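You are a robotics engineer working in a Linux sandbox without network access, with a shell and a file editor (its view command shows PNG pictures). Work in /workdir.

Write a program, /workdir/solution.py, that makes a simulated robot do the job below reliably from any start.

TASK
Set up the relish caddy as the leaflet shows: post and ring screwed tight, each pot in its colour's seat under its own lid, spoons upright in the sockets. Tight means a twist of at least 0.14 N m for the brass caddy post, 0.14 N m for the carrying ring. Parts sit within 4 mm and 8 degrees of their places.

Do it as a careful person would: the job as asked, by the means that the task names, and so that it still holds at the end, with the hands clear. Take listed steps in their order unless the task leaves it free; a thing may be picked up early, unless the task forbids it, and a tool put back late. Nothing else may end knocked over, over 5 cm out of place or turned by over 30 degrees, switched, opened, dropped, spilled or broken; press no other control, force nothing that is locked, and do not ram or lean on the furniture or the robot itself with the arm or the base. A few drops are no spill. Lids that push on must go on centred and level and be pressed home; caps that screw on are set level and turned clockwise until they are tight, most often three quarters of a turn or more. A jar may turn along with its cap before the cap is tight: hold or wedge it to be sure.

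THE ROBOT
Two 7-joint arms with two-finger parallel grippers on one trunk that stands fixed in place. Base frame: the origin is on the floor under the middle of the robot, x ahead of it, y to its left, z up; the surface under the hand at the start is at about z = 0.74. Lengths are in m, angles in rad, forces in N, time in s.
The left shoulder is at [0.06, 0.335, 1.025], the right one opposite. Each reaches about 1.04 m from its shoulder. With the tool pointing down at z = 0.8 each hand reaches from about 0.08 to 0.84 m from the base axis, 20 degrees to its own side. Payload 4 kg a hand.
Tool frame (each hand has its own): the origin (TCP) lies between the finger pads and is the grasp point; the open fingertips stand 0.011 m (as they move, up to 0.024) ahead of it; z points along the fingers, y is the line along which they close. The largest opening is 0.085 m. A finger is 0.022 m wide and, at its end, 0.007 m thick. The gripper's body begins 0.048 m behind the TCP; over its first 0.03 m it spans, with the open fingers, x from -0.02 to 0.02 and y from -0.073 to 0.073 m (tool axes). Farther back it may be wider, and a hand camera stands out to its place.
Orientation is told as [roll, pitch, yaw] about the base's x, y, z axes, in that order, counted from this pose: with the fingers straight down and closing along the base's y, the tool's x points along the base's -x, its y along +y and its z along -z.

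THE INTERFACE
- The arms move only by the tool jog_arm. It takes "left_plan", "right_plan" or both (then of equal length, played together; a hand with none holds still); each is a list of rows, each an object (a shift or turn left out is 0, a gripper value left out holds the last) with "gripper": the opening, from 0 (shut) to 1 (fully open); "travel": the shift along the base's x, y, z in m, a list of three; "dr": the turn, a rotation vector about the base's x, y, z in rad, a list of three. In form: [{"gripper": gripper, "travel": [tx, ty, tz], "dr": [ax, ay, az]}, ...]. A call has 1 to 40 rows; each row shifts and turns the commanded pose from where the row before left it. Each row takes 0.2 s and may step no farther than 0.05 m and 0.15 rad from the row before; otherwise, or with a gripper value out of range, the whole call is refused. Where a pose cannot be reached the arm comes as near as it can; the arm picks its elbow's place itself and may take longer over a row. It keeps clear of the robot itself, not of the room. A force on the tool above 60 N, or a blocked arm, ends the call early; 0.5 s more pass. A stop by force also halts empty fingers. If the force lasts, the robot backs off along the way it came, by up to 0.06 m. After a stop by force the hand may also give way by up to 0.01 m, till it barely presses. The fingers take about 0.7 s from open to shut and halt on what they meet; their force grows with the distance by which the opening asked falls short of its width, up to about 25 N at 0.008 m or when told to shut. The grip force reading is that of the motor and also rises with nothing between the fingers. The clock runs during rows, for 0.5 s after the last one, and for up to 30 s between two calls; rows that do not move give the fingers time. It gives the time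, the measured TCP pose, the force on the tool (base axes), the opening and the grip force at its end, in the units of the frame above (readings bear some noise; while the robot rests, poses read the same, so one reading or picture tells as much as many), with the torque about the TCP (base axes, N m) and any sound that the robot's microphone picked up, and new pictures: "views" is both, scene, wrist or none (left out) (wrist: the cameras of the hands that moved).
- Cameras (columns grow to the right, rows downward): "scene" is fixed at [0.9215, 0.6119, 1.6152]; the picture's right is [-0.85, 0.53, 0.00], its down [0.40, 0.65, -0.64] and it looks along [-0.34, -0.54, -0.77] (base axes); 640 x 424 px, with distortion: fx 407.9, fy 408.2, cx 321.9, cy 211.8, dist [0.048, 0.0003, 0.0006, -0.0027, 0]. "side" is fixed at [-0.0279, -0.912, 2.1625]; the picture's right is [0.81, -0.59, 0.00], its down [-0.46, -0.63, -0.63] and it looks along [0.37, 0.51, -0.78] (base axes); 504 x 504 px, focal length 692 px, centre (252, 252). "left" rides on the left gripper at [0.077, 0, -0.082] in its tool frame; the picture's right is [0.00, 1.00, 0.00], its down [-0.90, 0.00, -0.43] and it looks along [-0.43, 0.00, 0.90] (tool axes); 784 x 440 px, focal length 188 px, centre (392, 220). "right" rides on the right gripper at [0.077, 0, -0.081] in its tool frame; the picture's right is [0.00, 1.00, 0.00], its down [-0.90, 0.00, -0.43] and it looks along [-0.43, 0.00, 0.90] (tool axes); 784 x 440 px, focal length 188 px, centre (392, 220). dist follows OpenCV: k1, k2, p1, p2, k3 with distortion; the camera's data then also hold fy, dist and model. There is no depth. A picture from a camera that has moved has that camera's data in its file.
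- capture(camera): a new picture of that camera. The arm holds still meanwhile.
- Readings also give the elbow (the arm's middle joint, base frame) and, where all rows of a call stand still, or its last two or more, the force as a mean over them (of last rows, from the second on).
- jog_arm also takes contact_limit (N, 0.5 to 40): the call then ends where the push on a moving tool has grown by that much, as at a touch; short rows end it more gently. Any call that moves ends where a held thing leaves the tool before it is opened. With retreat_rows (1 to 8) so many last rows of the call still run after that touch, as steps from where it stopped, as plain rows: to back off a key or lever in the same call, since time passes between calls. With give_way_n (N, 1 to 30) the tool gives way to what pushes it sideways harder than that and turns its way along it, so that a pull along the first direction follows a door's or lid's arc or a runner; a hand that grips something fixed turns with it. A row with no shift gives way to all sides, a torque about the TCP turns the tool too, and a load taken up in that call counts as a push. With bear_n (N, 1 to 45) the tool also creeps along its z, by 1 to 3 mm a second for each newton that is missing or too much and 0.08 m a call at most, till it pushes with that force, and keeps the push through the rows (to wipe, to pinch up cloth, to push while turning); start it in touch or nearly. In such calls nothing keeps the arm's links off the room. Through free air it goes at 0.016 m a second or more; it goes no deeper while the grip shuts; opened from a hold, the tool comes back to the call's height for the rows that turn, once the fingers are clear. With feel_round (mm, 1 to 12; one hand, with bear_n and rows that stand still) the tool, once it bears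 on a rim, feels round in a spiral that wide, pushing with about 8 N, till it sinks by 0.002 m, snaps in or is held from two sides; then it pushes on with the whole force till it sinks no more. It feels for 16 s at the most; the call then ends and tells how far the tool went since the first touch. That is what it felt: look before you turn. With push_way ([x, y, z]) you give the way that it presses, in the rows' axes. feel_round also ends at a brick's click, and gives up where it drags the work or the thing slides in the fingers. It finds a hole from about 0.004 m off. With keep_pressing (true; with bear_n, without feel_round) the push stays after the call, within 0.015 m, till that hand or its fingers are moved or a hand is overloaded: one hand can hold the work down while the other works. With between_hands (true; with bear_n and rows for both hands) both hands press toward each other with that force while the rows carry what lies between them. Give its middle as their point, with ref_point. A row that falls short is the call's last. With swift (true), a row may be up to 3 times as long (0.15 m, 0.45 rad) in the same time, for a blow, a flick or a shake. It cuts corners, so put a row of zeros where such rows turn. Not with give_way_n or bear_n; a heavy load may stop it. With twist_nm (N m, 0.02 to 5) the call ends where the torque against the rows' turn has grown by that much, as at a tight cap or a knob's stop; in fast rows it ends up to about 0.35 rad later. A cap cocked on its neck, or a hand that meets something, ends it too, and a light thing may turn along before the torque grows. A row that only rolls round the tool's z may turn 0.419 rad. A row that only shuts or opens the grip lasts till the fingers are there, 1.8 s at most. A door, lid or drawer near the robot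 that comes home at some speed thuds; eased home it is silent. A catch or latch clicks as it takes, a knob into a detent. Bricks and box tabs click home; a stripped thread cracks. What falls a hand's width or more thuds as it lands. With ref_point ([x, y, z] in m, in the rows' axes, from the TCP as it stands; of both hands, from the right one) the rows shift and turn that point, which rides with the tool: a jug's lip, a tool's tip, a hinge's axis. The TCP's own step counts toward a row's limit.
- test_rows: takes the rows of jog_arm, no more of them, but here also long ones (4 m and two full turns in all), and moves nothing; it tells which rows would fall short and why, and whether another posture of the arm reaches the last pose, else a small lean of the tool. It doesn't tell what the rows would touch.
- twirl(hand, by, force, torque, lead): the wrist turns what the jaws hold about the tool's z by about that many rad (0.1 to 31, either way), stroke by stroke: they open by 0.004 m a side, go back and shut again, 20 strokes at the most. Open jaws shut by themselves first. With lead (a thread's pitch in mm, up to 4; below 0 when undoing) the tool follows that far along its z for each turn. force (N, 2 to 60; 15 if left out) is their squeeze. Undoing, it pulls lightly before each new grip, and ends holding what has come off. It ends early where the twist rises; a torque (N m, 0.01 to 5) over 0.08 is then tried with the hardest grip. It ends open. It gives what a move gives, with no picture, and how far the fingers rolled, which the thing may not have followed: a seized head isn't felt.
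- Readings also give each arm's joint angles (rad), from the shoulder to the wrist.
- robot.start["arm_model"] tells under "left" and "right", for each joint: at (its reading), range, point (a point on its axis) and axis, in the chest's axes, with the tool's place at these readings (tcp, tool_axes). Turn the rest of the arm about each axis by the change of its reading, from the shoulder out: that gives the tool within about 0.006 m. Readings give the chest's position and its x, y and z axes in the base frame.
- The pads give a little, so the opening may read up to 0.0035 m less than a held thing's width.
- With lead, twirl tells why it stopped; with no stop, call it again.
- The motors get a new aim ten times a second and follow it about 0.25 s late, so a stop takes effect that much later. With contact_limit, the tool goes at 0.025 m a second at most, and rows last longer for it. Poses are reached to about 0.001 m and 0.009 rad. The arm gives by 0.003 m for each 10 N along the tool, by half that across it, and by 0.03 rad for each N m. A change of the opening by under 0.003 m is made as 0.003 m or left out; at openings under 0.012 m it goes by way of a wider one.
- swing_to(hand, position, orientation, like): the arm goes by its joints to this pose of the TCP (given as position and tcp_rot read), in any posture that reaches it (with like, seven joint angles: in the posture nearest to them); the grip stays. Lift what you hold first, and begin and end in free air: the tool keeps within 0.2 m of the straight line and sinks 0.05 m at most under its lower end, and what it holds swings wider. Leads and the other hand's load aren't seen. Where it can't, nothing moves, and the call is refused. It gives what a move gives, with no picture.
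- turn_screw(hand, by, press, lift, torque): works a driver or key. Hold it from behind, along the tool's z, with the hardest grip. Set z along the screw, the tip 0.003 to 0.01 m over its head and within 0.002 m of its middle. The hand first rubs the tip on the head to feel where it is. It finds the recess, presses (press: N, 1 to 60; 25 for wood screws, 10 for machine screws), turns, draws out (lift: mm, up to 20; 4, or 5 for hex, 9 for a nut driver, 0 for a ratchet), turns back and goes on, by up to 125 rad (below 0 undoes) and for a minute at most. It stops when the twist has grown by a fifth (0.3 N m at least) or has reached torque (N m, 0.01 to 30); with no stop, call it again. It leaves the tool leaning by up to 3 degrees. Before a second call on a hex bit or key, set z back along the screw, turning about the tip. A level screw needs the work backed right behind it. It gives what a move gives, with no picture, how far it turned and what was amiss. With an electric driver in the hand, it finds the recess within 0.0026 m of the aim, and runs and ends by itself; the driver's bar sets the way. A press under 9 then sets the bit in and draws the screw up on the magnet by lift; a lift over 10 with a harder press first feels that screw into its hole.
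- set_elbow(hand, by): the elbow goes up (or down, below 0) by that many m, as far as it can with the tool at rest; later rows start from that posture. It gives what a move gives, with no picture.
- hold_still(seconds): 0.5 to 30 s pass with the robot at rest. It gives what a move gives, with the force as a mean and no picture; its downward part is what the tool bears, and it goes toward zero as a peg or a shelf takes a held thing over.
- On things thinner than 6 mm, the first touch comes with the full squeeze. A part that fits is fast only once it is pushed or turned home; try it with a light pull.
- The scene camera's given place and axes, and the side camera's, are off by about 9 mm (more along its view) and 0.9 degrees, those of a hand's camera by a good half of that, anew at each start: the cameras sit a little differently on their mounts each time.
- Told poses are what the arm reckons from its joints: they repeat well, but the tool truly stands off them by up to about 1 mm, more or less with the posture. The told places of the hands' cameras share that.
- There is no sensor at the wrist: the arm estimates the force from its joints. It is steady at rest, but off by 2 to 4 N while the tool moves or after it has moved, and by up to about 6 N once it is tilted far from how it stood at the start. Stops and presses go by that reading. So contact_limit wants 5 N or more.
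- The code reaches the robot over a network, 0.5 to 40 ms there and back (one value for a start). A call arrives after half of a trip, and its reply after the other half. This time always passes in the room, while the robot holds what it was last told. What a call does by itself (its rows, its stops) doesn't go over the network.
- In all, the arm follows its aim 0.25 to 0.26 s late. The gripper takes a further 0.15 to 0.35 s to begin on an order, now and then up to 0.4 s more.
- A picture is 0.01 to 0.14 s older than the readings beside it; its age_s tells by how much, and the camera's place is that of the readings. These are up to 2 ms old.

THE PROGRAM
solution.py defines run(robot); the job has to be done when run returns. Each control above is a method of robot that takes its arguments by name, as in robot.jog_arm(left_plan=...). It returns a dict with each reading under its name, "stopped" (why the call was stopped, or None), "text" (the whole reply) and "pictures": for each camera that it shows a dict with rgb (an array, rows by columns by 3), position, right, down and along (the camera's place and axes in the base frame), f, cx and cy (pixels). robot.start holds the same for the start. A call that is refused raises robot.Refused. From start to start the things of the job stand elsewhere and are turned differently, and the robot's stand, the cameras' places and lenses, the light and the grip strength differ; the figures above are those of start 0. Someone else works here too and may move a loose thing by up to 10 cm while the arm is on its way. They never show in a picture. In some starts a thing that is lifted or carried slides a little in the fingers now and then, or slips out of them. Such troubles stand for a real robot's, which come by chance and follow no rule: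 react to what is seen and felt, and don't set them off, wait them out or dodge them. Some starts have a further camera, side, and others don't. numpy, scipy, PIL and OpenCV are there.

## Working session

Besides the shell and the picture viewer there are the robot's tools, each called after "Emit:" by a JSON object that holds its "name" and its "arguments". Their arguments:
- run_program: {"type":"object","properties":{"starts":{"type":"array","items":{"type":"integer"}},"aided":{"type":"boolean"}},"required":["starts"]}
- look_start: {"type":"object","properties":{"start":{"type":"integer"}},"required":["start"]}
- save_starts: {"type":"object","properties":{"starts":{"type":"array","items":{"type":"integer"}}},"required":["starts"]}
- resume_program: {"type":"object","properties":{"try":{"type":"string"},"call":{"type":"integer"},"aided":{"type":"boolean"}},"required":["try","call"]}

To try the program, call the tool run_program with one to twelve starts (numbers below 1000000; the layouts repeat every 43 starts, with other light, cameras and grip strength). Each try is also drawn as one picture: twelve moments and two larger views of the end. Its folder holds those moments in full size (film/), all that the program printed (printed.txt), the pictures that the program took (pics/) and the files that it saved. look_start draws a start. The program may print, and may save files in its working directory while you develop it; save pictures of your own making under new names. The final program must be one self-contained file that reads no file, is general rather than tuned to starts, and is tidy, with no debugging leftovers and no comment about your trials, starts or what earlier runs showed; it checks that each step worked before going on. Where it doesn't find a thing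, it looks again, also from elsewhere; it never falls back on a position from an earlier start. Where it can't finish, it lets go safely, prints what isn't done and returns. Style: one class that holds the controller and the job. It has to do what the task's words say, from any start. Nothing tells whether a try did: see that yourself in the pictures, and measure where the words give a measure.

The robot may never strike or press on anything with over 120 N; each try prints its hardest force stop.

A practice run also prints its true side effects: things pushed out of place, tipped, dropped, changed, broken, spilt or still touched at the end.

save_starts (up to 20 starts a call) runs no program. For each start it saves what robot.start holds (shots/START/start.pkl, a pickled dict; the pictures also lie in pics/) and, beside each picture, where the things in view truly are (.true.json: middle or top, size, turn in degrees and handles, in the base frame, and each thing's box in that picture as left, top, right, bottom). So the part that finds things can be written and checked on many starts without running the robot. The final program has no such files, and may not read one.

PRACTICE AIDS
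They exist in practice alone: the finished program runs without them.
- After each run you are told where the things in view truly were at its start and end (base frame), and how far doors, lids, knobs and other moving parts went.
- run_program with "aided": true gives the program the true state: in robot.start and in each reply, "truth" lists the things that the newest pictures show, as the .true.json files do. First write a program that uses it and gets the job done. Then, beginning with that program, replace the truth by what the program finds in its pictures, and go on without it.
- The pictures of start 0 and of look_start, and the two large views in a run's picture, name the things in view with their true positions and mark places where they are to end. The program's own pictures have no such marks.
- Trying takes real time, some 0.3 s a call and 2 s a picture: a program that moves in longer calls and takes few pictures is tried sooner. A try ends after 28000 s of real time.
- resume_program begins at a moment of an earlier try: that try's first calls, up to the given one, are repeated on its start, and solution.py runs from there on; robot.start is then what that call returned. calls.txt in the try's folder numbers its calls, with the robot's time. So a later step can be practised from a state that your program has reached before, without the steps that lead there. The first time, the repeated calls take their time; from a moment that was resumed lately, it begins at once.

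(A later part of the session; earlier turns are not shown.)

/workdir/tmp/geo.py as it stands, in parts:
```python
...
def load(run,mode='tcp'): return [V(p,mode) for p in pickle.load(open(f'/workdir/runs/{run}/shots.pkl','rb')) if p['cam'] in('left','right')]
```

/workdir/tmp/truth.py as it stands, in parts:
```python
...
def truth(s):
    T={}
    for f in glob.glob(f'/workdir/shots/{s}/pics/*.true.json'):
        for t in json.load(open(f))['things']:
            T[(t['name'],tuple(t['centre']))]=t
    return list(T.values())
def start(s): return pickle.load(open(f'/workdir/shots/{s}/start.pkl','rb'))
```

```bash
cd /workdir; ls; cat tmp/base.py; cat tmp/geo.py; cat tmp/models.py
```

```text
pics
runs
shots
solution.py
start0
tmp
import numpy as np, pickle, json, time
from scipy.spatial.transform import Rotation as Rot
R0 = np.diag([-1.0, 1.0, -1.0])
def rmat(rpy): return Rot.from_euler('xyz', rpy).as_matrix() @ R0
def ori(yaw=0, pitch=0, roll=0): return rmat(np.radians([roll, pitch, yaw]))
class B:
    def __init__(s, robot):
        s.r = robot; s.last = robot.start; s.shots = []
        s.cmd = {h: s.pose(h) for h in ('left', 'right')}
    def pose(s, h): return np.array(s.last[h + '_position']), rmat(s.last[h + '_tcp_rot'])
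    def go(s, h, p, R=None, step=0.04, g=None, **kw):
        p0, Ra = s.cmd[h]
        R = Ra if R is None else R
        d = np.array(p) - p0; w = Rot.from_matrix(R @ Ra.T).as_rotvec()
        n = int(max(1, np.ceil(np.linalg.norm(d) / step), np.ceil(np.linalg.norm(w) / 0.13)))
        row = {'travel': list(map(float, d / n)), 'dr': list(map(float, w / n))}
        if g is not None: row['gripper'] = g
        return s.jog(h, [row] * n, **kw)
    def jog(s, h, rows, **kw):
        while rows:
            part, rows = rows[:40], rows[40:]
            s.last = s.r.jog_arm(**{h + '_plan': part}, **kw)
            p, R = s.cmd[h]
            for r in part: p = p + r.get('travel', [0, 0, 0]); R = Rot.from_rotvec(r.get('dr', [0, 0, 0])).as_matrix() @ R
            s.cmd[h] = (p, R)
            if s.last['stopped'] or 'out of reach' in s.last['text'] or 'bear_n' in kw:
                s.cmd[h] = s.pose(h)
                if 'out of reach' in s.last['text']: s.txt()
                break
        return s.last
    def exact(s, h, p, R, n=3):
        for k in range(n):
            q, Q = s.pose(h); e = np.array(p) - q; w = Rot.from_matrix(R @ Q.T).as_rotvec()
            print('      err', np.round(e * 1000, 1), np.round(w * 1000))
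            if k == n - 1 or (np.abs(e).max() < 0.00025 and np.abs(w).max() < 0.004): break
            s.jog(h, [{'travel': list(map(float, e)), 'dr': list(map(float, w))}])
    def snap(s, cam, tag=''):
        r = s.r.capture(camera=cam)
        pic = dict(r['pictures'][cam]); pic['tag'] = tag; pic['cam'] = cam
        pic['read'] = {k: v for k, v in s.last.items() if k not in ('pictures',)}
        pic['truth'] = r.get('truth')
        s.shots.append(pic); return pic
    def tr(s, n, cam='side'):
        for t in s.snap(cam)['truth']:
            if any(k in t['name'] for k in n): print('    >', t['name'], t['centre'], t['yaw'], t['tilt'], t['foot_top_z'])
    def txt(s): print('   |', ' | '.join(l for l in s.last['text'].split('\n') if not l.startswith(('left_', 'right_', 'chest', 'time_s'))))
    def save(s): pickle.dump(s.shots, open('shots.pkl', 'wb'))
    def show(s, h, tag=''):
        L = s.last
        print(tag, 't', L['time_s'], 'p', L[h + '_position'], 'r', L[h + '_tcp_rot'], 'F', L[h + '_wrist_force'], 'T', L[h + '_torque'], 'o', L[h + '_opening'], 'gf', L[h + '_finger_force'], 'q7', L[h + '_joint angles'][6], 'STOP' if L['stopped'] else '')
# development fitter with free shape dimensions
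import numpy as np, cv2, pickle
from scipy.spatial.transform import Rotation as Rot
from scipy.optimize import least_squares
from base import rmat, R0
MOUNT_P=np.array([0.077,0,-0.0807]); 
MOUNT_R=Rot.from_euler('zyx',[90,-25.36,0],degrees=True).as_matrix()
class V:
    def __init__(s,p,mode='tcp'):
        s.h=p['cam']; s.rgb=p['rgb']; s.img=cv2.GaussianBlur(p['rgb'].astype(np.float32),(0,0),0.6)
        C=np.array([p['right'],p['down'],p['along']]).T
        s.R=Rot.from_matrix(C).as_matrix()@MOUNT_R.T
        s.p=np.array(p['read'][s.h+'_position'])
        if mode=='cam': s.p=np.array(p['position'])-s.R@MOUNT_P
        s.f=p['f']; s.c=np.array([p['cx'],p['cy']]); s.tag=p['tag']; s.open=p['read'][s.h+'_opening']
    def cam(s,m):
        return s.p+s.R@(MOUNT_P+np.array(m[:3])*1e-3), s.R@MOUNT_R@Rot.from_rotvec(np.radians(m[3:6])).as_matrix()
    def proj(s,P,m):
        o,C=s.cam(m); q=(P-o)@C
        return q[...,:2]/np.maximum(q[...,2:],1e-3)*s.f+s.c
    def ray(s,u,m):
        o,C=s.cam(m); return o,C@np.array([(u[0]-s.c[0])/s.f,(u[1]-s.c[1])/s.f,1])
    def onz(s,u,z,m):
        o,d=s.ray(u,m); return o+d*(z-o[2])/d[2]
def hidden(P,eye,pieces):
    d=eye-P; d/=np.linalg.norm(d,axis=1,keepdims=True)
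    Q=P[:,None]+d[:,None]*np.arange(0.001,0.12,0.0007)[None,:,None]
    hid=np.zeros(len(P),bool)
    for o,prof,_ in pieces:
        G=np.zeros((600,600),np.uint8)
        pr=np.array([(0,prof[0][1])]+list(prof)+[(0,prof[-1][1])],float)
        cv2.fillPoly(G,[np.round((pr*4+[0,20])*16).astype(np.int32)],1,shift=4)
        G=cv2.erode(G,np.ones((5,5),np.uint8))
        r=np.clip(np.round(np.hypot(Q[...,0]-o[0],Q[...,1]-o[1])*4000),0,599).astype(int); z=np.clip(np.round((Q[...,2]-o[2])*4000+20),0,599).astype(int)
        hid|=G[z,r].any(1)
    return hid
def contour(pieces,eye,n=40):
    Ps=[];Ts=[]
    for o,prof,use in pieces:
        o=np.array(o); pr=np.array(prof,float)*1e-3
        for i in use:
            if isinstance(i,tuple):
                (r0,z0),(r1,z1)=pr[i[0]],pr[i[1]]
                e=eye-o; k=(r1-r0)/(z1-z0); c=(r0+k*(e[2]-z0))/np.hypot(e[0],e[1])
                for sg in(-1,1):
                    a=np.arctan2(e[1],e[0])+sg*np.arccos(np.clip(c,-1,1)); u=np.array([np.cos(a),np.sin(a),0])
                    A=o+u*r0+[0,0,z0];Bq=o+u*r1+[0,0,z1]; t=np.linspace(.15,.85,8)[:,None]
                    Ps.append(A+(Bq-A)*t); Ts.append(np.tile(Bq-A,(8,1))*(abs(c)<1))
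            else:
                r,z=pr[i]; a=np.arange(n)*2*np.pi/n
                Ps.append(o+np.c_[r*np.cos(a),r*np.sin(a),z+0*a]); Ts.append(np.c_[-np.sin(a),np.cos(a),0*a])
    return np.vstack(Ps),np.vstack(Ts)
def sample(img,U): return cv2.remap(img,U[...,0].astype(np.float32),U[...,1].astype(np.float32),cv2.INTER_CUBIC,borderMode=cv2.BORDER_REPLICATE)
def edges(v,u,nrm,w):
    s=np.arange(-w-1,w+1.01,0.25)
    tg=np.c_[-nrm[:,1],nrm[:,0]]
    pr=sum(sample(v.img,u[:,None]+nrm[:,None]*s[None,:,None]+tg[:,None]*k) for k in(-.7,0,.7))/3
    g=np.linalg.norm(pr[:,4:]-pr[:,:-4],axis=2); s=s[2:-2]
    pk=(g[:,1:-1]>=g[:,2:])&(g[:,1:-1]>g[:,:-2])
    sc=np.where(pk,np.sqrt(g[:,1:-1])*np.exp(-.5*(s[1:-1]/(.7*w))**2),0); j=sc.argmax(1)+1; i=np.arange(len(u))
    a,b,c=g[i,j-1],g[i,j],g[i,j+1]
    off=s[j]+0.25*0.5*(a-c)/np.minimum(a-2*b+c,-1e-6)
    ok=(sc.max(1)>0)&(b>4)
    return off,ok,b
def gripmask(v):
    if not hasattr(v,'gm'):
        m=(cv2.GaussianBlur(v.rgb,(0,0),1).max(2)<45).astype(np.uint8); m=cv2.morphologyEx(m,cv2.MORPH_OPEN,np.ones((5,5),np.uint8))
        n,l=cv2.connectedComponents(m); k=np.isin(l,[x for x in np.unique(l[-3:]) if x]).astype(np.uint8); k[:245]=0
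        v.gm=cv2.dilate(cv2.morphologyEx(k,cv2.MORPH_CLOSE,np.ones((15,15),np.uint8)),np.ones((7,7),np.uint8))
    return v.gm
def fit(model,par,free,views,ws=(6,4,3,2,1.5,1.5),verbose=True,prior={}):
    prior={**{k:(par.get(k,0.),3.) for k in free},**prior}
    par=dict(par); mo=lambda q,v:[q.get(v.h[0]+k,0) for k in('mx','my','mz','ra','rb','rc')]
    for w in ws:
        obs=[]
        for v in views:
            m=mo(par,v); eye=v.cam(m)[0]; pcs=model(par); P,T=contour(pcs,eye)
            u=v.proj(P,m); t=v.proj(P+T*1e-4,m)-u; L=np.linalg.norm(t,axis=1); t/=np.maximum(L,1e-9)[:,None]; nrm=np.c_[t[:,1],-t[:,0]]
            ok=(L>1e-7)&~hidden(P,eye,pcs)&(u[:,0]>5)&(u[:,0]<778)&(u[:,1]>5)&(u[:,1]<434)
            ui=np.clip(u.astype(int),0,[783,439]); ok&=gripmask(v)[ui[:,1],ui[:,0]]==0
            off,k,b=edges(v,np.clip(u,-10,900),nrm,w); v.draw=(u[ok],(u+nrm*off[:,None])[ok&k]); ok&=k
            obs.append((v,ok,(u+nrm*off[:,None])[ok],nrm[ok],np.minimum(b[ok]/15,1)))
        def res(x,split=False):
            q=dict(par); q.update(zip(free,x)); pcs=model(q); o=[]
            for v,ok,ut,nrm,wt in obs:
                m=mo(q,v); P,_=contour(pcs,v.cam(m)[0]); o.append(((v.proj(P[ok],m)-ut)*nrm).sum(1)*wt)
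            if split: return o
            return np.concatenate(o+[[(q[k]-a)/s for k,(a,s) in prior.items()]])
        r=least_squares(res,[par.get(k,0.) for k in free],loss='cauchy',f_scale=max(.25,w/8),x_scale=1.0,diff_step=None,max_nfev=12)
        par.update(zip(free,r.x))
    if verbose:
        sd=np.sqrt(np.diag(np.linalg.pinv(r.jac.T@r.jac)))*.3
        print(' '.join(f'{k}={par[k]:.2f}({s:.2f})' for k,s in zip(free,sd))); print('med',[round(float(np.median(np.abs(o))),2) if len(o) else None for o in res(r.x,True)])
    return par
def overlay(views,out,k=4,cols=3,size=560):
    tiles=[]
    for v in views:
        u,e=v.draw
        if not len(u): continue
        c=(u.min(0)+u.max(0))/2; h=(u.max(0)-u.min(0)).max()/2+6; kk=size/(2*h)
        M=np.array([[-kk,0,size/2+kk*c[0]],[0,-kk,size/2+kk*c[1]]]); im=cv2.warpAffine(v.rgb,M,(size,size),flags=cv2.INTER_CUBIC)
        im=(255*(im/255.)**.7).astype(np.uint8)
        for p in u: cv2.circle(im,tuple(np.round((M@[*p,1])*16).astype(int)),18,(255,0,255),-1,cv2.LINE_AA,4)
        tiles.append(im)
    while len(tiles)%cols: tiles.append(np.zeros_like(tiles[0]))
    cv2.imwrite(out,np.vstack([np.hstack(tiles[i:i+cols]) for i in range(0,len(tiles),cols)])[...,::-1])
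def load(run,mode='tcp'): return [V(p,mode) for p in pickle.load(open(f'/workdir/runs/{run}/shots.pkl','rb')) if p['cam'] in('left','right')]
import numpy as np
def tt(q):
    o=np.array([q['tx'],q['ty'],q.get('tz',744)])*1e-3; a=np.radians(q['tyaw']); H=q['dh']
    P=[(o,[(q['dr'],0),(q['dr'],H)],[0,1]),(o,[(q['hr'],H),(q['hr'],q['hh']),(q['hi'],q['hh']),(q['hi'],H)],[1,2,(0,1)])]
    for k in range(4):
        b=a+np.pi/4+k*np.pi/2; P.append((o+q['sd']*1e-3*np.array([np.cos(b),np.sin(b),0]),[(q['sr'],H),(q['sr'],q['sh']),(q['si'],q['sh']),(q['si'],q['sf'])],[0,1,2,3]))
        b=a+k*np.pi/2; P.append((o+q['kd']*1e-3*np.array([np.cos(b),np.sin(b),0]),[(q['kr'],H),(q['kr'],q['kh']),(q['kc'],q['kh']),(q['ki'],q['kh2']),(q['ki'],H)],[1,3,(0,1)]))
    return P
TT=dict(tx=671,ty=398,tyaw=-55,dr=98,dh=10,hr=13,hh=35,hi=7,sd=59,sr=29,si=26,sh=18,sf=11,kd=82,kr=6.5,kh=30,kc=5,ki=3.5,kh2=28.5)
TT.update(dh=8,hr=14,hh=35,hi=7.2,sd=60,sr=29.5,si=26,sh=17,sf=8.2,kd=84,kr=7,kh=29,ki=3.5,kh2=28)
def foot(q):
    o=np.array([q['fx'],q['fy'],q.get('fz',740)])*1e-3
    return [(o,[(70,0),(70,q['f1']),(q['fr2'],q['f2']),(q['fr3'],q['f3']),(q['fr4'],q['f3']),(q['fr4'],q['f4']),(q['fr5'],q['f4']),(q['fr5'],q['f5']),(q['fr6'],q['f6'])],[0,1,2,3,4,5,(4,5),(6,7),8])]
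FT=dict(fx=654,fy=47,f1=3,fr2=23,f2=12,fr3=22,f3=19,fr4=6,f4=57,fr5=3,f5=65,fr6=2,f6=67)
def post(q):
    o=np.array([q['px'],q['py'],q.get('pz',744)])*1e-3
    return [(o,[(q['pr0'],0),(q['pr0'],q['p1']),(q['pr1'],q['p1']),(q['pr1'],q['p2']),(q['pr2'],q['p2']),(q['pr2'],q['p3']),(q['pr2']-2,q['p3']+2),(q['pr3'],q['p3']+2),(q['pr3'],q['p4']),(q['pr4'],q['p4']),(q['pr4'],q['p5']-2),(2,q['p5'])],[0,1,(0,1),(2,3),4,(4,5),5,6,(7,8),8,(9,10),11])]
PT=dict(px=745,py=247,pr0=10,p1=12,pr1=5.5,p2=55,pr2=13,p3=69,pr3=5.5,p4=84,pr4=3,p5=94)
def pots(q):
    return [(np.array([q['ox']+q.get('ok',0)*k,q['oy']+76*k,q.get('oz',744)])*1e-3,[(q['or0'],0),(q['or1'],q['oh']),(q['ori'],q['oh']),(q['ori'],q['of'])],[0,1,2,(0,1)]) for k in range(4)]
OT=dict(ox=680,oy=-374,or0=25,or1=25,oh=55,ori=20,of=40)
def lids(q):
    return [(np.array([q['lx']+q.get('ok',0)*k,q['ly']+76*k,q.get('oz',744)])*1e-3,[(q['lr0'],0),(q['lr0'],q['l1']),(q['lr1'],q['l1']),(q['lr1'],q['l2']),(q['lr2'],q['l3']),(q['lr2'],q['l4']),(q['lr3'],q['l4']+1),(q['lr3'],q['l5']),(q['lr3']-2,q['l5']+2)],[2,3,(6,7),8]) for k in range(4)]
LT=dict(lx=590,ly=-374,lr0=19,l1=6,lr1=25,l2=9,lr2=6,l3=15,l4=19,lr3=8,l5=28)
```

```bash
cd /workdir; cat solution.py; cat tmp/truth.py; ls tmp runs runs/011_start0 runs/011_start0/pics
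```

```text
import numpy as np, pickle, json, time
from scipy.spatial.transform import Rotation as Rot
R0 = np.diag([-1.0, 1.0, -1.0])
def rmat(rpy): return Rot.from_euler('xyz', rpy).as_matrix() @ R0
def ori(yaw=0, pitch=0, roll=0): return rmat(np.radians([roll, pitch, yaw]))
class B:
    def __init__(s, robot):
        s.r = robot; s.last = robot.start; s.shots = []
        s.cmd = {h: s.pose(h) for h in ('left', 'right')}
    def pose(s, h): return np.array(s.last[h + '_position']), rmat(s.last[h + '_tcp_rot'])
    def go(s, h, p, R=None, step=0.04, g=None, **kw):
        p0, Ra = s.cmd[h]
        R = Ra if R is None else R
        d = np.array(p) - p0; w = Rot.from_matrix(R @ Ra.T).as_rotvec()
        n = int(max(1, np.ceil(np.linalg.norm(d) / step), np.ceil(np.linalg.norm(w) / 0.13)))
        row = {'travel': list(map(float, d / n)), 'dr': list(map(float, w / n))}
        if g is not None: row['gripper'] = g
        return s.jog(h, [row] * n, **kw)
    def jog(s, h, rows, **kw):
        while rows:
            part, rows = rows[:40], rows[40:]
            s.last = s.r.jog_arm(**{h + '_plan': part}, **kw)
            p, R = s.cmd[h]
            for r in part: p = p + r.get('travel', [0, 0, 0]); R = Rot.from_rotvec(r.get('dr', [0, 0, 0])).as_matrix() @ R
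            s.cmd[h] = (p, R)
            if s.last['stopped'] or 'out of reach' in s.last['text'] or 'bear_n' in kw:
                s.cmd[h] = s.pose(h)
                if 'out of reach' in s.last['text']: s.txt()
                break
        return s.last
    def exact(s, h, p, R, n=3):
        for k in range(n):
            q, Q = s.pose(h); e = np.array(p) - q; w = Rot.from_matrix(R @ Q.T).as_rotvec()
            print('      err', np.round(e * 1000, 1), np.round(w * 1000))
            if k == n - 1 or (np.abs(e).max() < 0.00025 and np.abs(w).max() < 0.004): break
            s.jog(h, [{'travel': list(map(float, e)), 'dr': list(map(float, w))}])
    def snap(s, cam, tag=''):
        r = s.r.capture(camera=cam)
        pic = dict(r['pictures'][cam]); pic['tag'] = tag; pic['cam'] = cam
        pic['read'] = {k: v for k, v in s.last.items() if k not in ('pictures',)}
        pic['truth'] = r.get('truth')
        s.shots.append(pic); return pic
    def tr(s, n, cam='side'):
        for t in s.snap(cam)['truth']:
            if any(k in t['name'] for k in n): print('    >', t['name'], t['centre'], t['yaw'], t['tilt'], t['foot_top_z'])
    def txt(s): print('   |', ' | '.join(l for l in s.last['text'].split('\n') if not l.startswith(('left_', 'right_', 'chest', 'time_s'))))
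    def save(s): pickle.dump(s.shots, open('shots.pkl', 'wb'))
    def show(s, h, tag=''):
        L = s.last
        print(tag, 't', L['time_s'], 'p', L[h + '_position'], 'r', L[h + '_tcp_rot'], 'F', L[h + '_wrist_force'], 'T', L[h + '_torque'], 'o', L[h + '_opening'], 'gf', L[h + '_finger_force'], 'q7', L[h + '_joint angles'][6], 'STOP' if L['stopped'] else '')
def ext(o): return 0.024-0.0572*(1-np.cos(np.arcsin((o/2-.005)/.0572)))
def dirv(a): return np.array([np.cos(np.radians(a)),np.sin(np.radians(a)),0])
UP=np.array([0,0,1.])
def run(robot):
    b = B(robot); L='left'; H='right'; t0=time.time()
    b.jog(L,[{'gripper':0.65}]); b.go(L,[0.654,0.047,1.0],None); b.go(L,[0.35,0.5,1.05],ori(30))
    def T(name,tag=''):
        return [t for t in b.snap(H,tag)['truth'] if name in t['name']]
    def pr(ts): 
        for t in ts: print('    >',t['name'],t['centre'],t['yaw'],t['tilt'],t['foot_top_z'])
    def q(): print('      q',b.last['right_joint angles'])
    C=np.array([0.654,0.047,0]); phi=33; mid=phi-15
    def tool(pt,yaw,tilt,width,depth):
        R=ori(yaw,-tilt); return np.array(pt)-R[:,2]*(ext(width)-depth),R
    def index(a0,a1):
        def at(a,z): return tool(C-0.084*dirv(a)+UP*z,mid+(a-mid)*0.5,30,0.018,0.004)
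        b.go(H,*at(a0,0.87),g=0.22); b.snap(H,'idx'); b.go(H,*at(a0,0.783),step=0.015); b.show(H,'cage'); q(); b.snap(H,'cage')
        rows=[]; p,R=b.cmd[H]
        for a in np.linspace(a0,a1,int(abs(a1-a0)/6)+2)[1:]:
            p1,R1=at(a,0.783); rows.append({'travel':list(map(float,p1-p)),'dr':list(map(float,Rot.from_matrix(R1@R.T).as_rotvec()))}); p,R=p1,R1
        b.jog(H,rows); b.show(H,'indexed'); q(); b.go(H,*at(a1,0.87),step=0.02); pr(T('turntable'))
    b.go(H,*tool(C-0.06*dirv(mid)+UP*0.9,mid,30,0.05,0.02)); q()
    yaw=T('turntable')[0]['yaw']
    a0=(yaw-(mid-45)+45)%90+mid-90
    print('yaw',yaw,a0)
    index(a0 if a0>mid-50 else a0+90,mid+45)
    names=['yellow','blue','red','green']
    def front():
        yaw=T('turntable')[0]['yaw']; k=min(range(4),key=lambda k:abs((yaw+45+90*k-(mid+180)+180)%360-180)); return names[k],yaw+45+90*k-180
    def carry(src,yaw0,dst,yaw1,tilt,width,depth,gap,name):
        g=(width+gap)/0.085
        b.go(H,*tool(np.r_[src[:2],0.9],yaw0,tilt,width,depth),g=g); b.go(H,*tool(src+UP*0.04,yaw0,tilt,width,depth)); b.snap(H,name+' hover')
        b.go(H,*tool(src,yaw0,tilt,width,depth),step=0.01); b.show(H,'at '+name); q(); b.snap(H,name+' open')
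        b.jog(H,[{'gripper':0}]); b.show(H,'shut')
        b.go(H,*tool(np.r_[src[:2],0.9],yaw0,tilt,width,depth),step=0.015); b.show(H,'lift'); pr(T(name,name+' held'))
        b.go(H,*tool(np.r_[dst[:2],0.9],yaw1,tilt,width,depth),step=0.03); b.go(H,*tool(dst+UP*0.03,yaw1,tilt,width,depth),step=0.015); b.show(H,'over'); q(); pr(T(name,name+' over')); print('   want',dst)
        b.go(H,*tool(dst-UP*0.005,yaw1,tilt,width,depth),step=0.004,contact_limit=6); b.show(H,'down'); pr(T(name,name+' down'))
        b.jog(H,[{'gripper':g}]); p,R=b.cmd[H]; b.go(H,p-R[:,2]*0.05,step=0.015); pr(T(name,name+' left')); p,R=b.cmd[H]; b.go(H,p+UP*0.06)
    POT={'yellow':-0.374,'red':-0.298,'blue':-0.222,'green':-0.146}; LID={'green':-0.374,'blue':-0.298,'red':-0.222,'yellow':-0.146}
    for k in range(2):
        n,a=front(); S=C-0.06*dirv(a)
        carry(np.array([0.68,POT[n],0.744+0.037]),0,S+UP*(0.768+0.037),mid,30,0.05,0.017,0.016,n+' relish pot')
        carry(np.array([0.59,LID[n],0.744+0.025]),0,S+UP*(0.817+0.025),mid,30,0.017,0.005,0.02,n+' pot lid')
        n,a=front(); index(a-45,mid+45)
    n,a=front()
    carry(np.array([0.762,-0.17,0.744+0.046]),0,C-0.084*dirv(a+45)+UP*(0.768+0.046),mid+20,40,0.005,0.008,0.025,'spoon')
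    print(time.time()-t0)
    b.save()
import json,glob,pickle
import numpy as np
def truth(s):
    T={}
    for f in glob.glob(f'/workdir/shots/{s}/pics/*.true.json'):
        for t in json.load(open(f))['things']:
            T[(t['name'],tuple(t['centre']))]=t
    return list(T.values())
def start(s): return pickle.load(open(f'/workdir/shots/{s}/start.pkl','rb'))
runs:
004_start0
005_start0
006_start0
007_start0
008_start0
009_start0
010_start0
011_start0

runs/011_start0:
calls.txt
film
film.png
pics
printed.txt
shots.pkl
solution.py

runs/011_start0/pics:
264_left.json
264_left.png
270_right.json
270_right.png
272_right.json
272_right.png
274_right.json
274_right.png
277_right.json
277_right.png
278_right.json
278_right.png
282_right.json
282_right.png
284_right.json
284_right.png
287_right.json
287_right.png
290_right.json
290_right.png
292_right.json
292_right.png
295_right.json
295_right.png
300_right.json
300_right.png
302_right.json
302_right.png
305_right.json
305_right.png
308_right.json
308_right.png
310_right.json
310_right.png
313_right.json
313_right.png
315_right.json
315_right.png
317_right.json
317_right.png
319_right.json
319_right.png
323_right.json
323_right.png
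324_right.json
324_right.png
327_right.json
327_right.png
329_right.json
329_right.png
332_right.json
332_right.png
335_right.json
335_right.png
337_right.json
337_right.png
340_right.json
340_right.png
345_right.json
345_right.png
347_right.json
347_right.png
350_right.json
350_right.png
353_right.json
353_right.png
355_right.json
355_right.png
358_right.json
358_right.png
360_right.json
360_right.png
362_right.json
362_right.png
365_right.json
365_right.png
368_right.json
368_right.png
369_right.json
369_right.png
372_right.json
372_right.png
374_right.json
374_right.png
377_right.json
377_right.png
380_right.json
380_right.png
382_right.json
382_right.png
385_right.json
385_right.png

tmp:
a.png
b.png
base.py
c.png
d.png
f1.py
f2.py
f3.py
geo.py
models.py
p.pkl
sheet.py
truth.py
```

```bash
cd /workdir; cat tmp/sheet.py; python3 -c "
import pickle
for r in ['004','006','009','011']:
    S=pickle.load(open(f'runs/{r}_start0/shots.pkl','rb'))
    print(r,[(i,p['cam'],p['tag']) for i,p in enumerate(S)])
"; python3 -c "
import sys; sys.path.insert(0,'tmp')
from truth import *
for t in truth(0): print(t)
s=start(0); print(s.keys()); print({k:v for k,v in s['pictures']['left'].items() if k!='rgb'}); print(s['text'])
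"
```

```text
import sys
from PIL import Image, ImageDraw
def sheet(paths, cols, out, scale=1.0, labels=None):
    ims=[Image.open(p).convert('RGB') for p in paths]
    w=int(max(i.width for i in ims)*scale); h=int(max(i.height for i in ims)*scale)
    rows=(len(ims)+cols-1)//cols
    S=Image.new('RGB',(w*cols,h*rows))
    for k,i in enumerate(ims):
        i=i.resize((int(i.width*scale),int(i.height*scale)),Image.LANCZOS)
        ImageDraw.Draw(i).text((3,3),labels[k] if labels else paths[k][-28:],fill=(255,255,0))
        S.paste(i,((k%cols)*w,(k//cols)*h))
    S.save(out)
if __name__=='__main__':
    sheet(sys.argv[4:],int(sys.argv[1]),sys.argv[3],float(sys.argv[2]))
004 [(0, 'left', 'foot'), (1, 'left', 'foot'), (2, 'left', 'foot side'), (3, 'left', 'leaf'), (4, 'left', 'leaf'), (5, 'left', 'ring side'), (6, 'left', 'ring'), (7, 'left', 'post'), (8, 'left', 'tt'), (9, 'left', 'tt'), (10, 'left', 'tt side'), (11, 'left', 'post side'), (12, 'right', 'lids'), (13, 'right', 'lids side'), (14, 'right', 'pots'), (15, 'right', 'spoons'), (16, 'right', 'spoons'), (17, 'right', 'spoons'), (18, 'scene', '')]
006 [(0, 'left', 'hub open'), (1, 'left', 'tt held'), (2, 'side', ''), (3, 'left', ''), (4, 'left', ''), (5, 'left', 'post open'), (6, 'left', 'post held'), (7, 'left', ''), (8, 'left', ''), (9, 'left', ''), (10, 'left', ''), (11, 'left', ''), (12, 'left', ''), (13, 'left', '')]
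009 [(0, 'side', ''), (1, 'side', ''), (2, 'side', ''), (3, 'left', 'ring over'), (4, 'left', 'ring open'), (5, 'left', ''), (6, 'left', ''), (7, 'left', ''), (8, 'left', ''), (9, 'left', ''), (10, 'left', ''), (11, 'left', ''), (12, 'left', '')]
011 [(0, 'right', ''), (1, 'right', 'idx'), (2, 'right', 'cage'), (3, 'right', ''), (4, 'right', ''), (5, 'right', 'red relish pot hover'), (6, 'right', 'red relish pot open'), (7, 'right', 'red relish pot held'), (8, 'right', 'red relish pot over'), (9, 'right', 'red relish pot down'), (10, 'right', 'red relish pot left'), (11, 'right', 'red pot lid hover'), (12, 'right', 'red pot lid open'), (13, 'right', 'red pot lid held'), (14, 'right', 'red pot lid over'), (15, 'right', 'red pot lid down'), (16, 'right', 'red pot lid left'), (17, 'right', ''), (18, 'right', 'idx'), (19, 'right', 'cage'), (20, 'right', ''), (21, 'right', ''), (22, 'right', 'blue relish pot hover'), (23, 'right', 'blue relish pot open'), (24, 'right', 'blue relish pot held'), (25, 'right', 'blue relish pot over'), (26, 'right', 'blue relish pot down'), (27, 'right', 'blue relish pot left'), (28, 'right', 'blue pot lid hover'), (29, 'right', 'blue pot lid open'), (30, 'right', 'blue pot lid held'), (31, 'right', 'blue pot lid over'), (32, 'right', 'blue pot lid down'), (33, 'right', 'blue pot lid left'), (34, 'right', ''), (35, 'right', 'idx'), (36, 'right', 'cage'), (37, 'right', ''), (38, 'right', ''), (39, 'right', 'spoon hover'), (40, 'right', 'spoon open'), (41, 'right', 'spoon held'), (42, 'right', 'spoon over'), (43, 'right', 'spoon down'), (44, 'right', 'spoon left')]
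{'name': 'caddy foot', 'centre': [0.654, 0.047, 0.773], 'size': [0.14, 0.14, 0.067], 'yaw': -12.0, 'tilt': 0, 'foot_top_z': [0.74, 0.807], 'box': [318, 207, 385, 266]}
{'name': 'caddy turntable', 'centre': [0.671, 0.398, 0.761], 'size': [0.196, 0.196, 0.035], 'yaw': -55.0, 'tilt': 0, 'foot_top_z': [0.744, 0.779], 'box': [469, 204, 571, 283]}
{'name': 'red relish pot', 'centre': [0.68, -0.298, 0.771], 'size': [0.05, 0.05, 0.055], 'yaw': -90.0, 'tilt': 0, 'foot_top_z': [0.744, 0.799], 'box': [152, 238, 205, 274]}
{'name': 'red pot lid', 'centre': [0.59, -0.222, 0.759], 'size': [0.05, 0.05, 0.03], 'yaw': -90.0, 'tilt': 0, 'foot_top_z': [0.744, 0.774], 'box': [194, 198, 223, 223]}
{'name': 'green relish pot', 'centre': [0.68, -0.146, 0.771], 'size': [0.05, 0.05, 0.055], 'yaw': -90.0, 'tilt': 0, 'foot_top_z': [0.744, 0.799], 'box': [234, 239, 276, 274]}
{'name': 'green pot lid', 'centre': [0.59, -0.374, 0.759], 'size': [0.05, 0.05, 0.03], 'yaw': -90.0, 'tilt': 0, 'foot_top_z': [0.744, 0.774], 'box': [109, 198, 145, 223]}
{'name': 'yellow relish pot', 'centre': [0.68, -0.374, 0.771], 'size': [0.05, 0.05, 0.055], 'yaw': -90.0, 'tilt': 0, 'foot_top_z': [0.744, 0.799], 'box': [111, 238, 168, 273]}
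{'name': 'yellow pot lid', 'centre': [0.59, -0.146, 0.759], 'size': [0.05, 0.05, 0.03], 'yaw': -90.0, 'tilt': 0, 'foot_top_z': [0.744, 0.774], 'box': [234, 199, 263, 223]}
{'name': 'blue relish pot', 'centre': [0.68, -0.222, 0.771], 'size': [0.05, 0.05, 0.055], 'yaw': -90.0, 'tilt': 0, 'foot_top_z': [0.744, 0.799], 'box': [193, 239, 240, 274]}
{'name': 'blue pot lid', 'centre': [0.59, -0.298, 0.759], 'size': [0.05, 0.05, 0.03], 'yaw': -90.0, 'tilt': 0, 'foot_top_z': [0.744, 0.774], 'box': [151, 198, 184, 223]}
{'name': 'relish spoon', 'centre': [0.762, -0.17, 0.793], 'size': [0.021, 0.007, 0.098], 'yaw': -90.0, 'tilt': 0, 'foot_top_z': [0.744, 0.842], 'box': [229, 283, 260, 314]}
{'name': 'relish spoon', 'centre': [0.762, -0.23, 0.793], 'size': [0.021, 0.007, 0.098], 'yaw': -90.0, 'tilt': 0, 'foot_top_z': [0.744, 0.842], 'box': [197, 283, 233, 314]}
{'name': 'relish spoon', 'centre': [0.762, -0.29, 0.793], 'size': [0.021, 0.007, 0.098], 'yaw': -90.0, 'tilt': 0, 'foot_top_z': [0.744, 0.842], 'box': [165, 283, 206, 314]}
{'name': 'relish spoon', 'centre': [0.762, -0.35, 0.793], 'size': [0.021, 0.007, 0.098], 'yaw': -90.0, 'tilt': 0, 'foot_top_z': [0.744, 0.842], 'box': [133, 283, 179, 313]}
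{'name': 'brass caddy post', 'centre': [0.745, 0.247, 0.791], 'size': [0.026, 0.026, 0.094], 'yaw': -90.0, 'tilt': 0, 'foot_top_z': [0.744, 0.838], 'box': [437, 269, 457, 307]}
{'name': 'carrying ring', 'centre': [0.595, 0.248, 0.771], 'size': [0.044, 0.016, 0.055], 'yaw': -90.0, 'tilt': 0, 'foot_top_z': [0.744, 0.799], 'box': [444, 210, 469, 227]}
dict_keys(['stopped', 'text', 'time_s', 'left_position', 'left_tcp_rot', 'left_wrist_force', 'left_torque', 'left_opening', 'left_finger_force', 'left_joint angles', 'left_elbow', 'right_position', 'right_tcp_rot', 'right_wrist_force', 'right_torque', 'right_opening', 'right_finger_force', 'right_joint angles', 'right_elbow', 'chest position', 'chest axes', 'pictures', 'arm_model'])
{'position': array([0.4496, 0.1312, 1.0864]), 'right': array([-6.e-04,  1.e+00, -3.e-04]), 'down': array([9.037e-01, 7.000e-04, 4.282e-01]), 'along': array([ 0.4282, -0.    , -0.9037]), 'f': 188.4, 'cx': 392.0, 'cy': 220.0, 'age_s': 0.023}
time_s: 0.0
left_position: [0.5275, 0.1306, 1.0062]
left_tcp_rot: [0.0, 0.0, 0.002]
left_wrist_force: [0.0, 0.0, 0.0]
left_torque: [0.0, 0.0, 0.0]
left_opening: 0.0852
left_finger_force: 0.1
left_joint angles: [0.045, 0.585, -0.635, 1.297, 0.342, 1.367, 2.473]
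left_elbow: [0.2892, 0.3259, 1.3781]
right_position: [0.4722, -0.269, 1.0868]
right_tcp_rot: [0.0, 0.0, 0.0]
right_wrist_force: [0.0, 0.0, 0.0]
right_torque: [0.0, 0.0, 0.0]
right_opening: 0.0852
right_finger_force: 0.1
right_joint angles: [-0.648, 0.593, -1.419, 1.41, 0.586, 1.62, 2.435]
right_elbow: [0.237, -0.4771, 1.377]
chest position: [0.0, -0.0001, 1.0248]
chest axes: [[1.0, 0.0004, 0.0], [-0.0004, 1.0, 0.0], [0.0, 0.0, 1.0]]
```

View /workdir/start0/pics/000_scene.png

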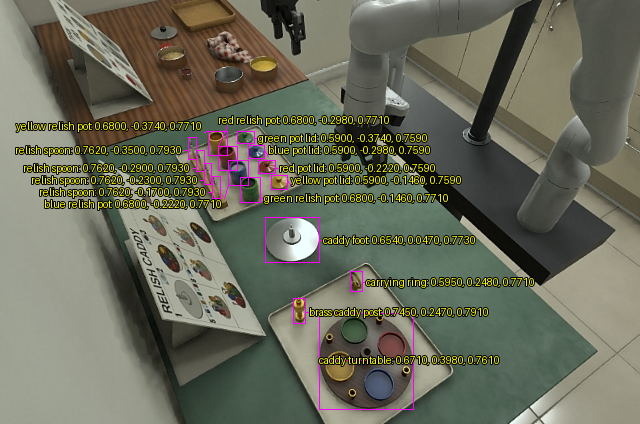

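```bash
cd /workdir; python3 -c "
import pickle,cv2,numpy as np
S=pickle.load(open('runs/011_start0/shots.pkl','rb'))
def sh(ids,out,cols=3):
    t=[]
    for i in ids:
        im=S[i]['rgb'][40:360,132:652].copy(); cv2.putText(im,f'{i} '+S[i]['tag'],(3,12),0,0.45,(255,255,0)); t.append(im)
    while len(t)%cols: t.append(0*t[0])
    cv2.imwrite(out,np.vstack([np.hstack(t[i:i+cols]) for i in range(0,len(t),cols)])[...,::-1])
sh([0,2,5,6,7,8,9,10,11,12,13,14],'tmp/a.png')
sh([15,16,19,20,25,27,38,39,40,41,42,44],'tmp/b.png')
"
```

```text
(no output)
```

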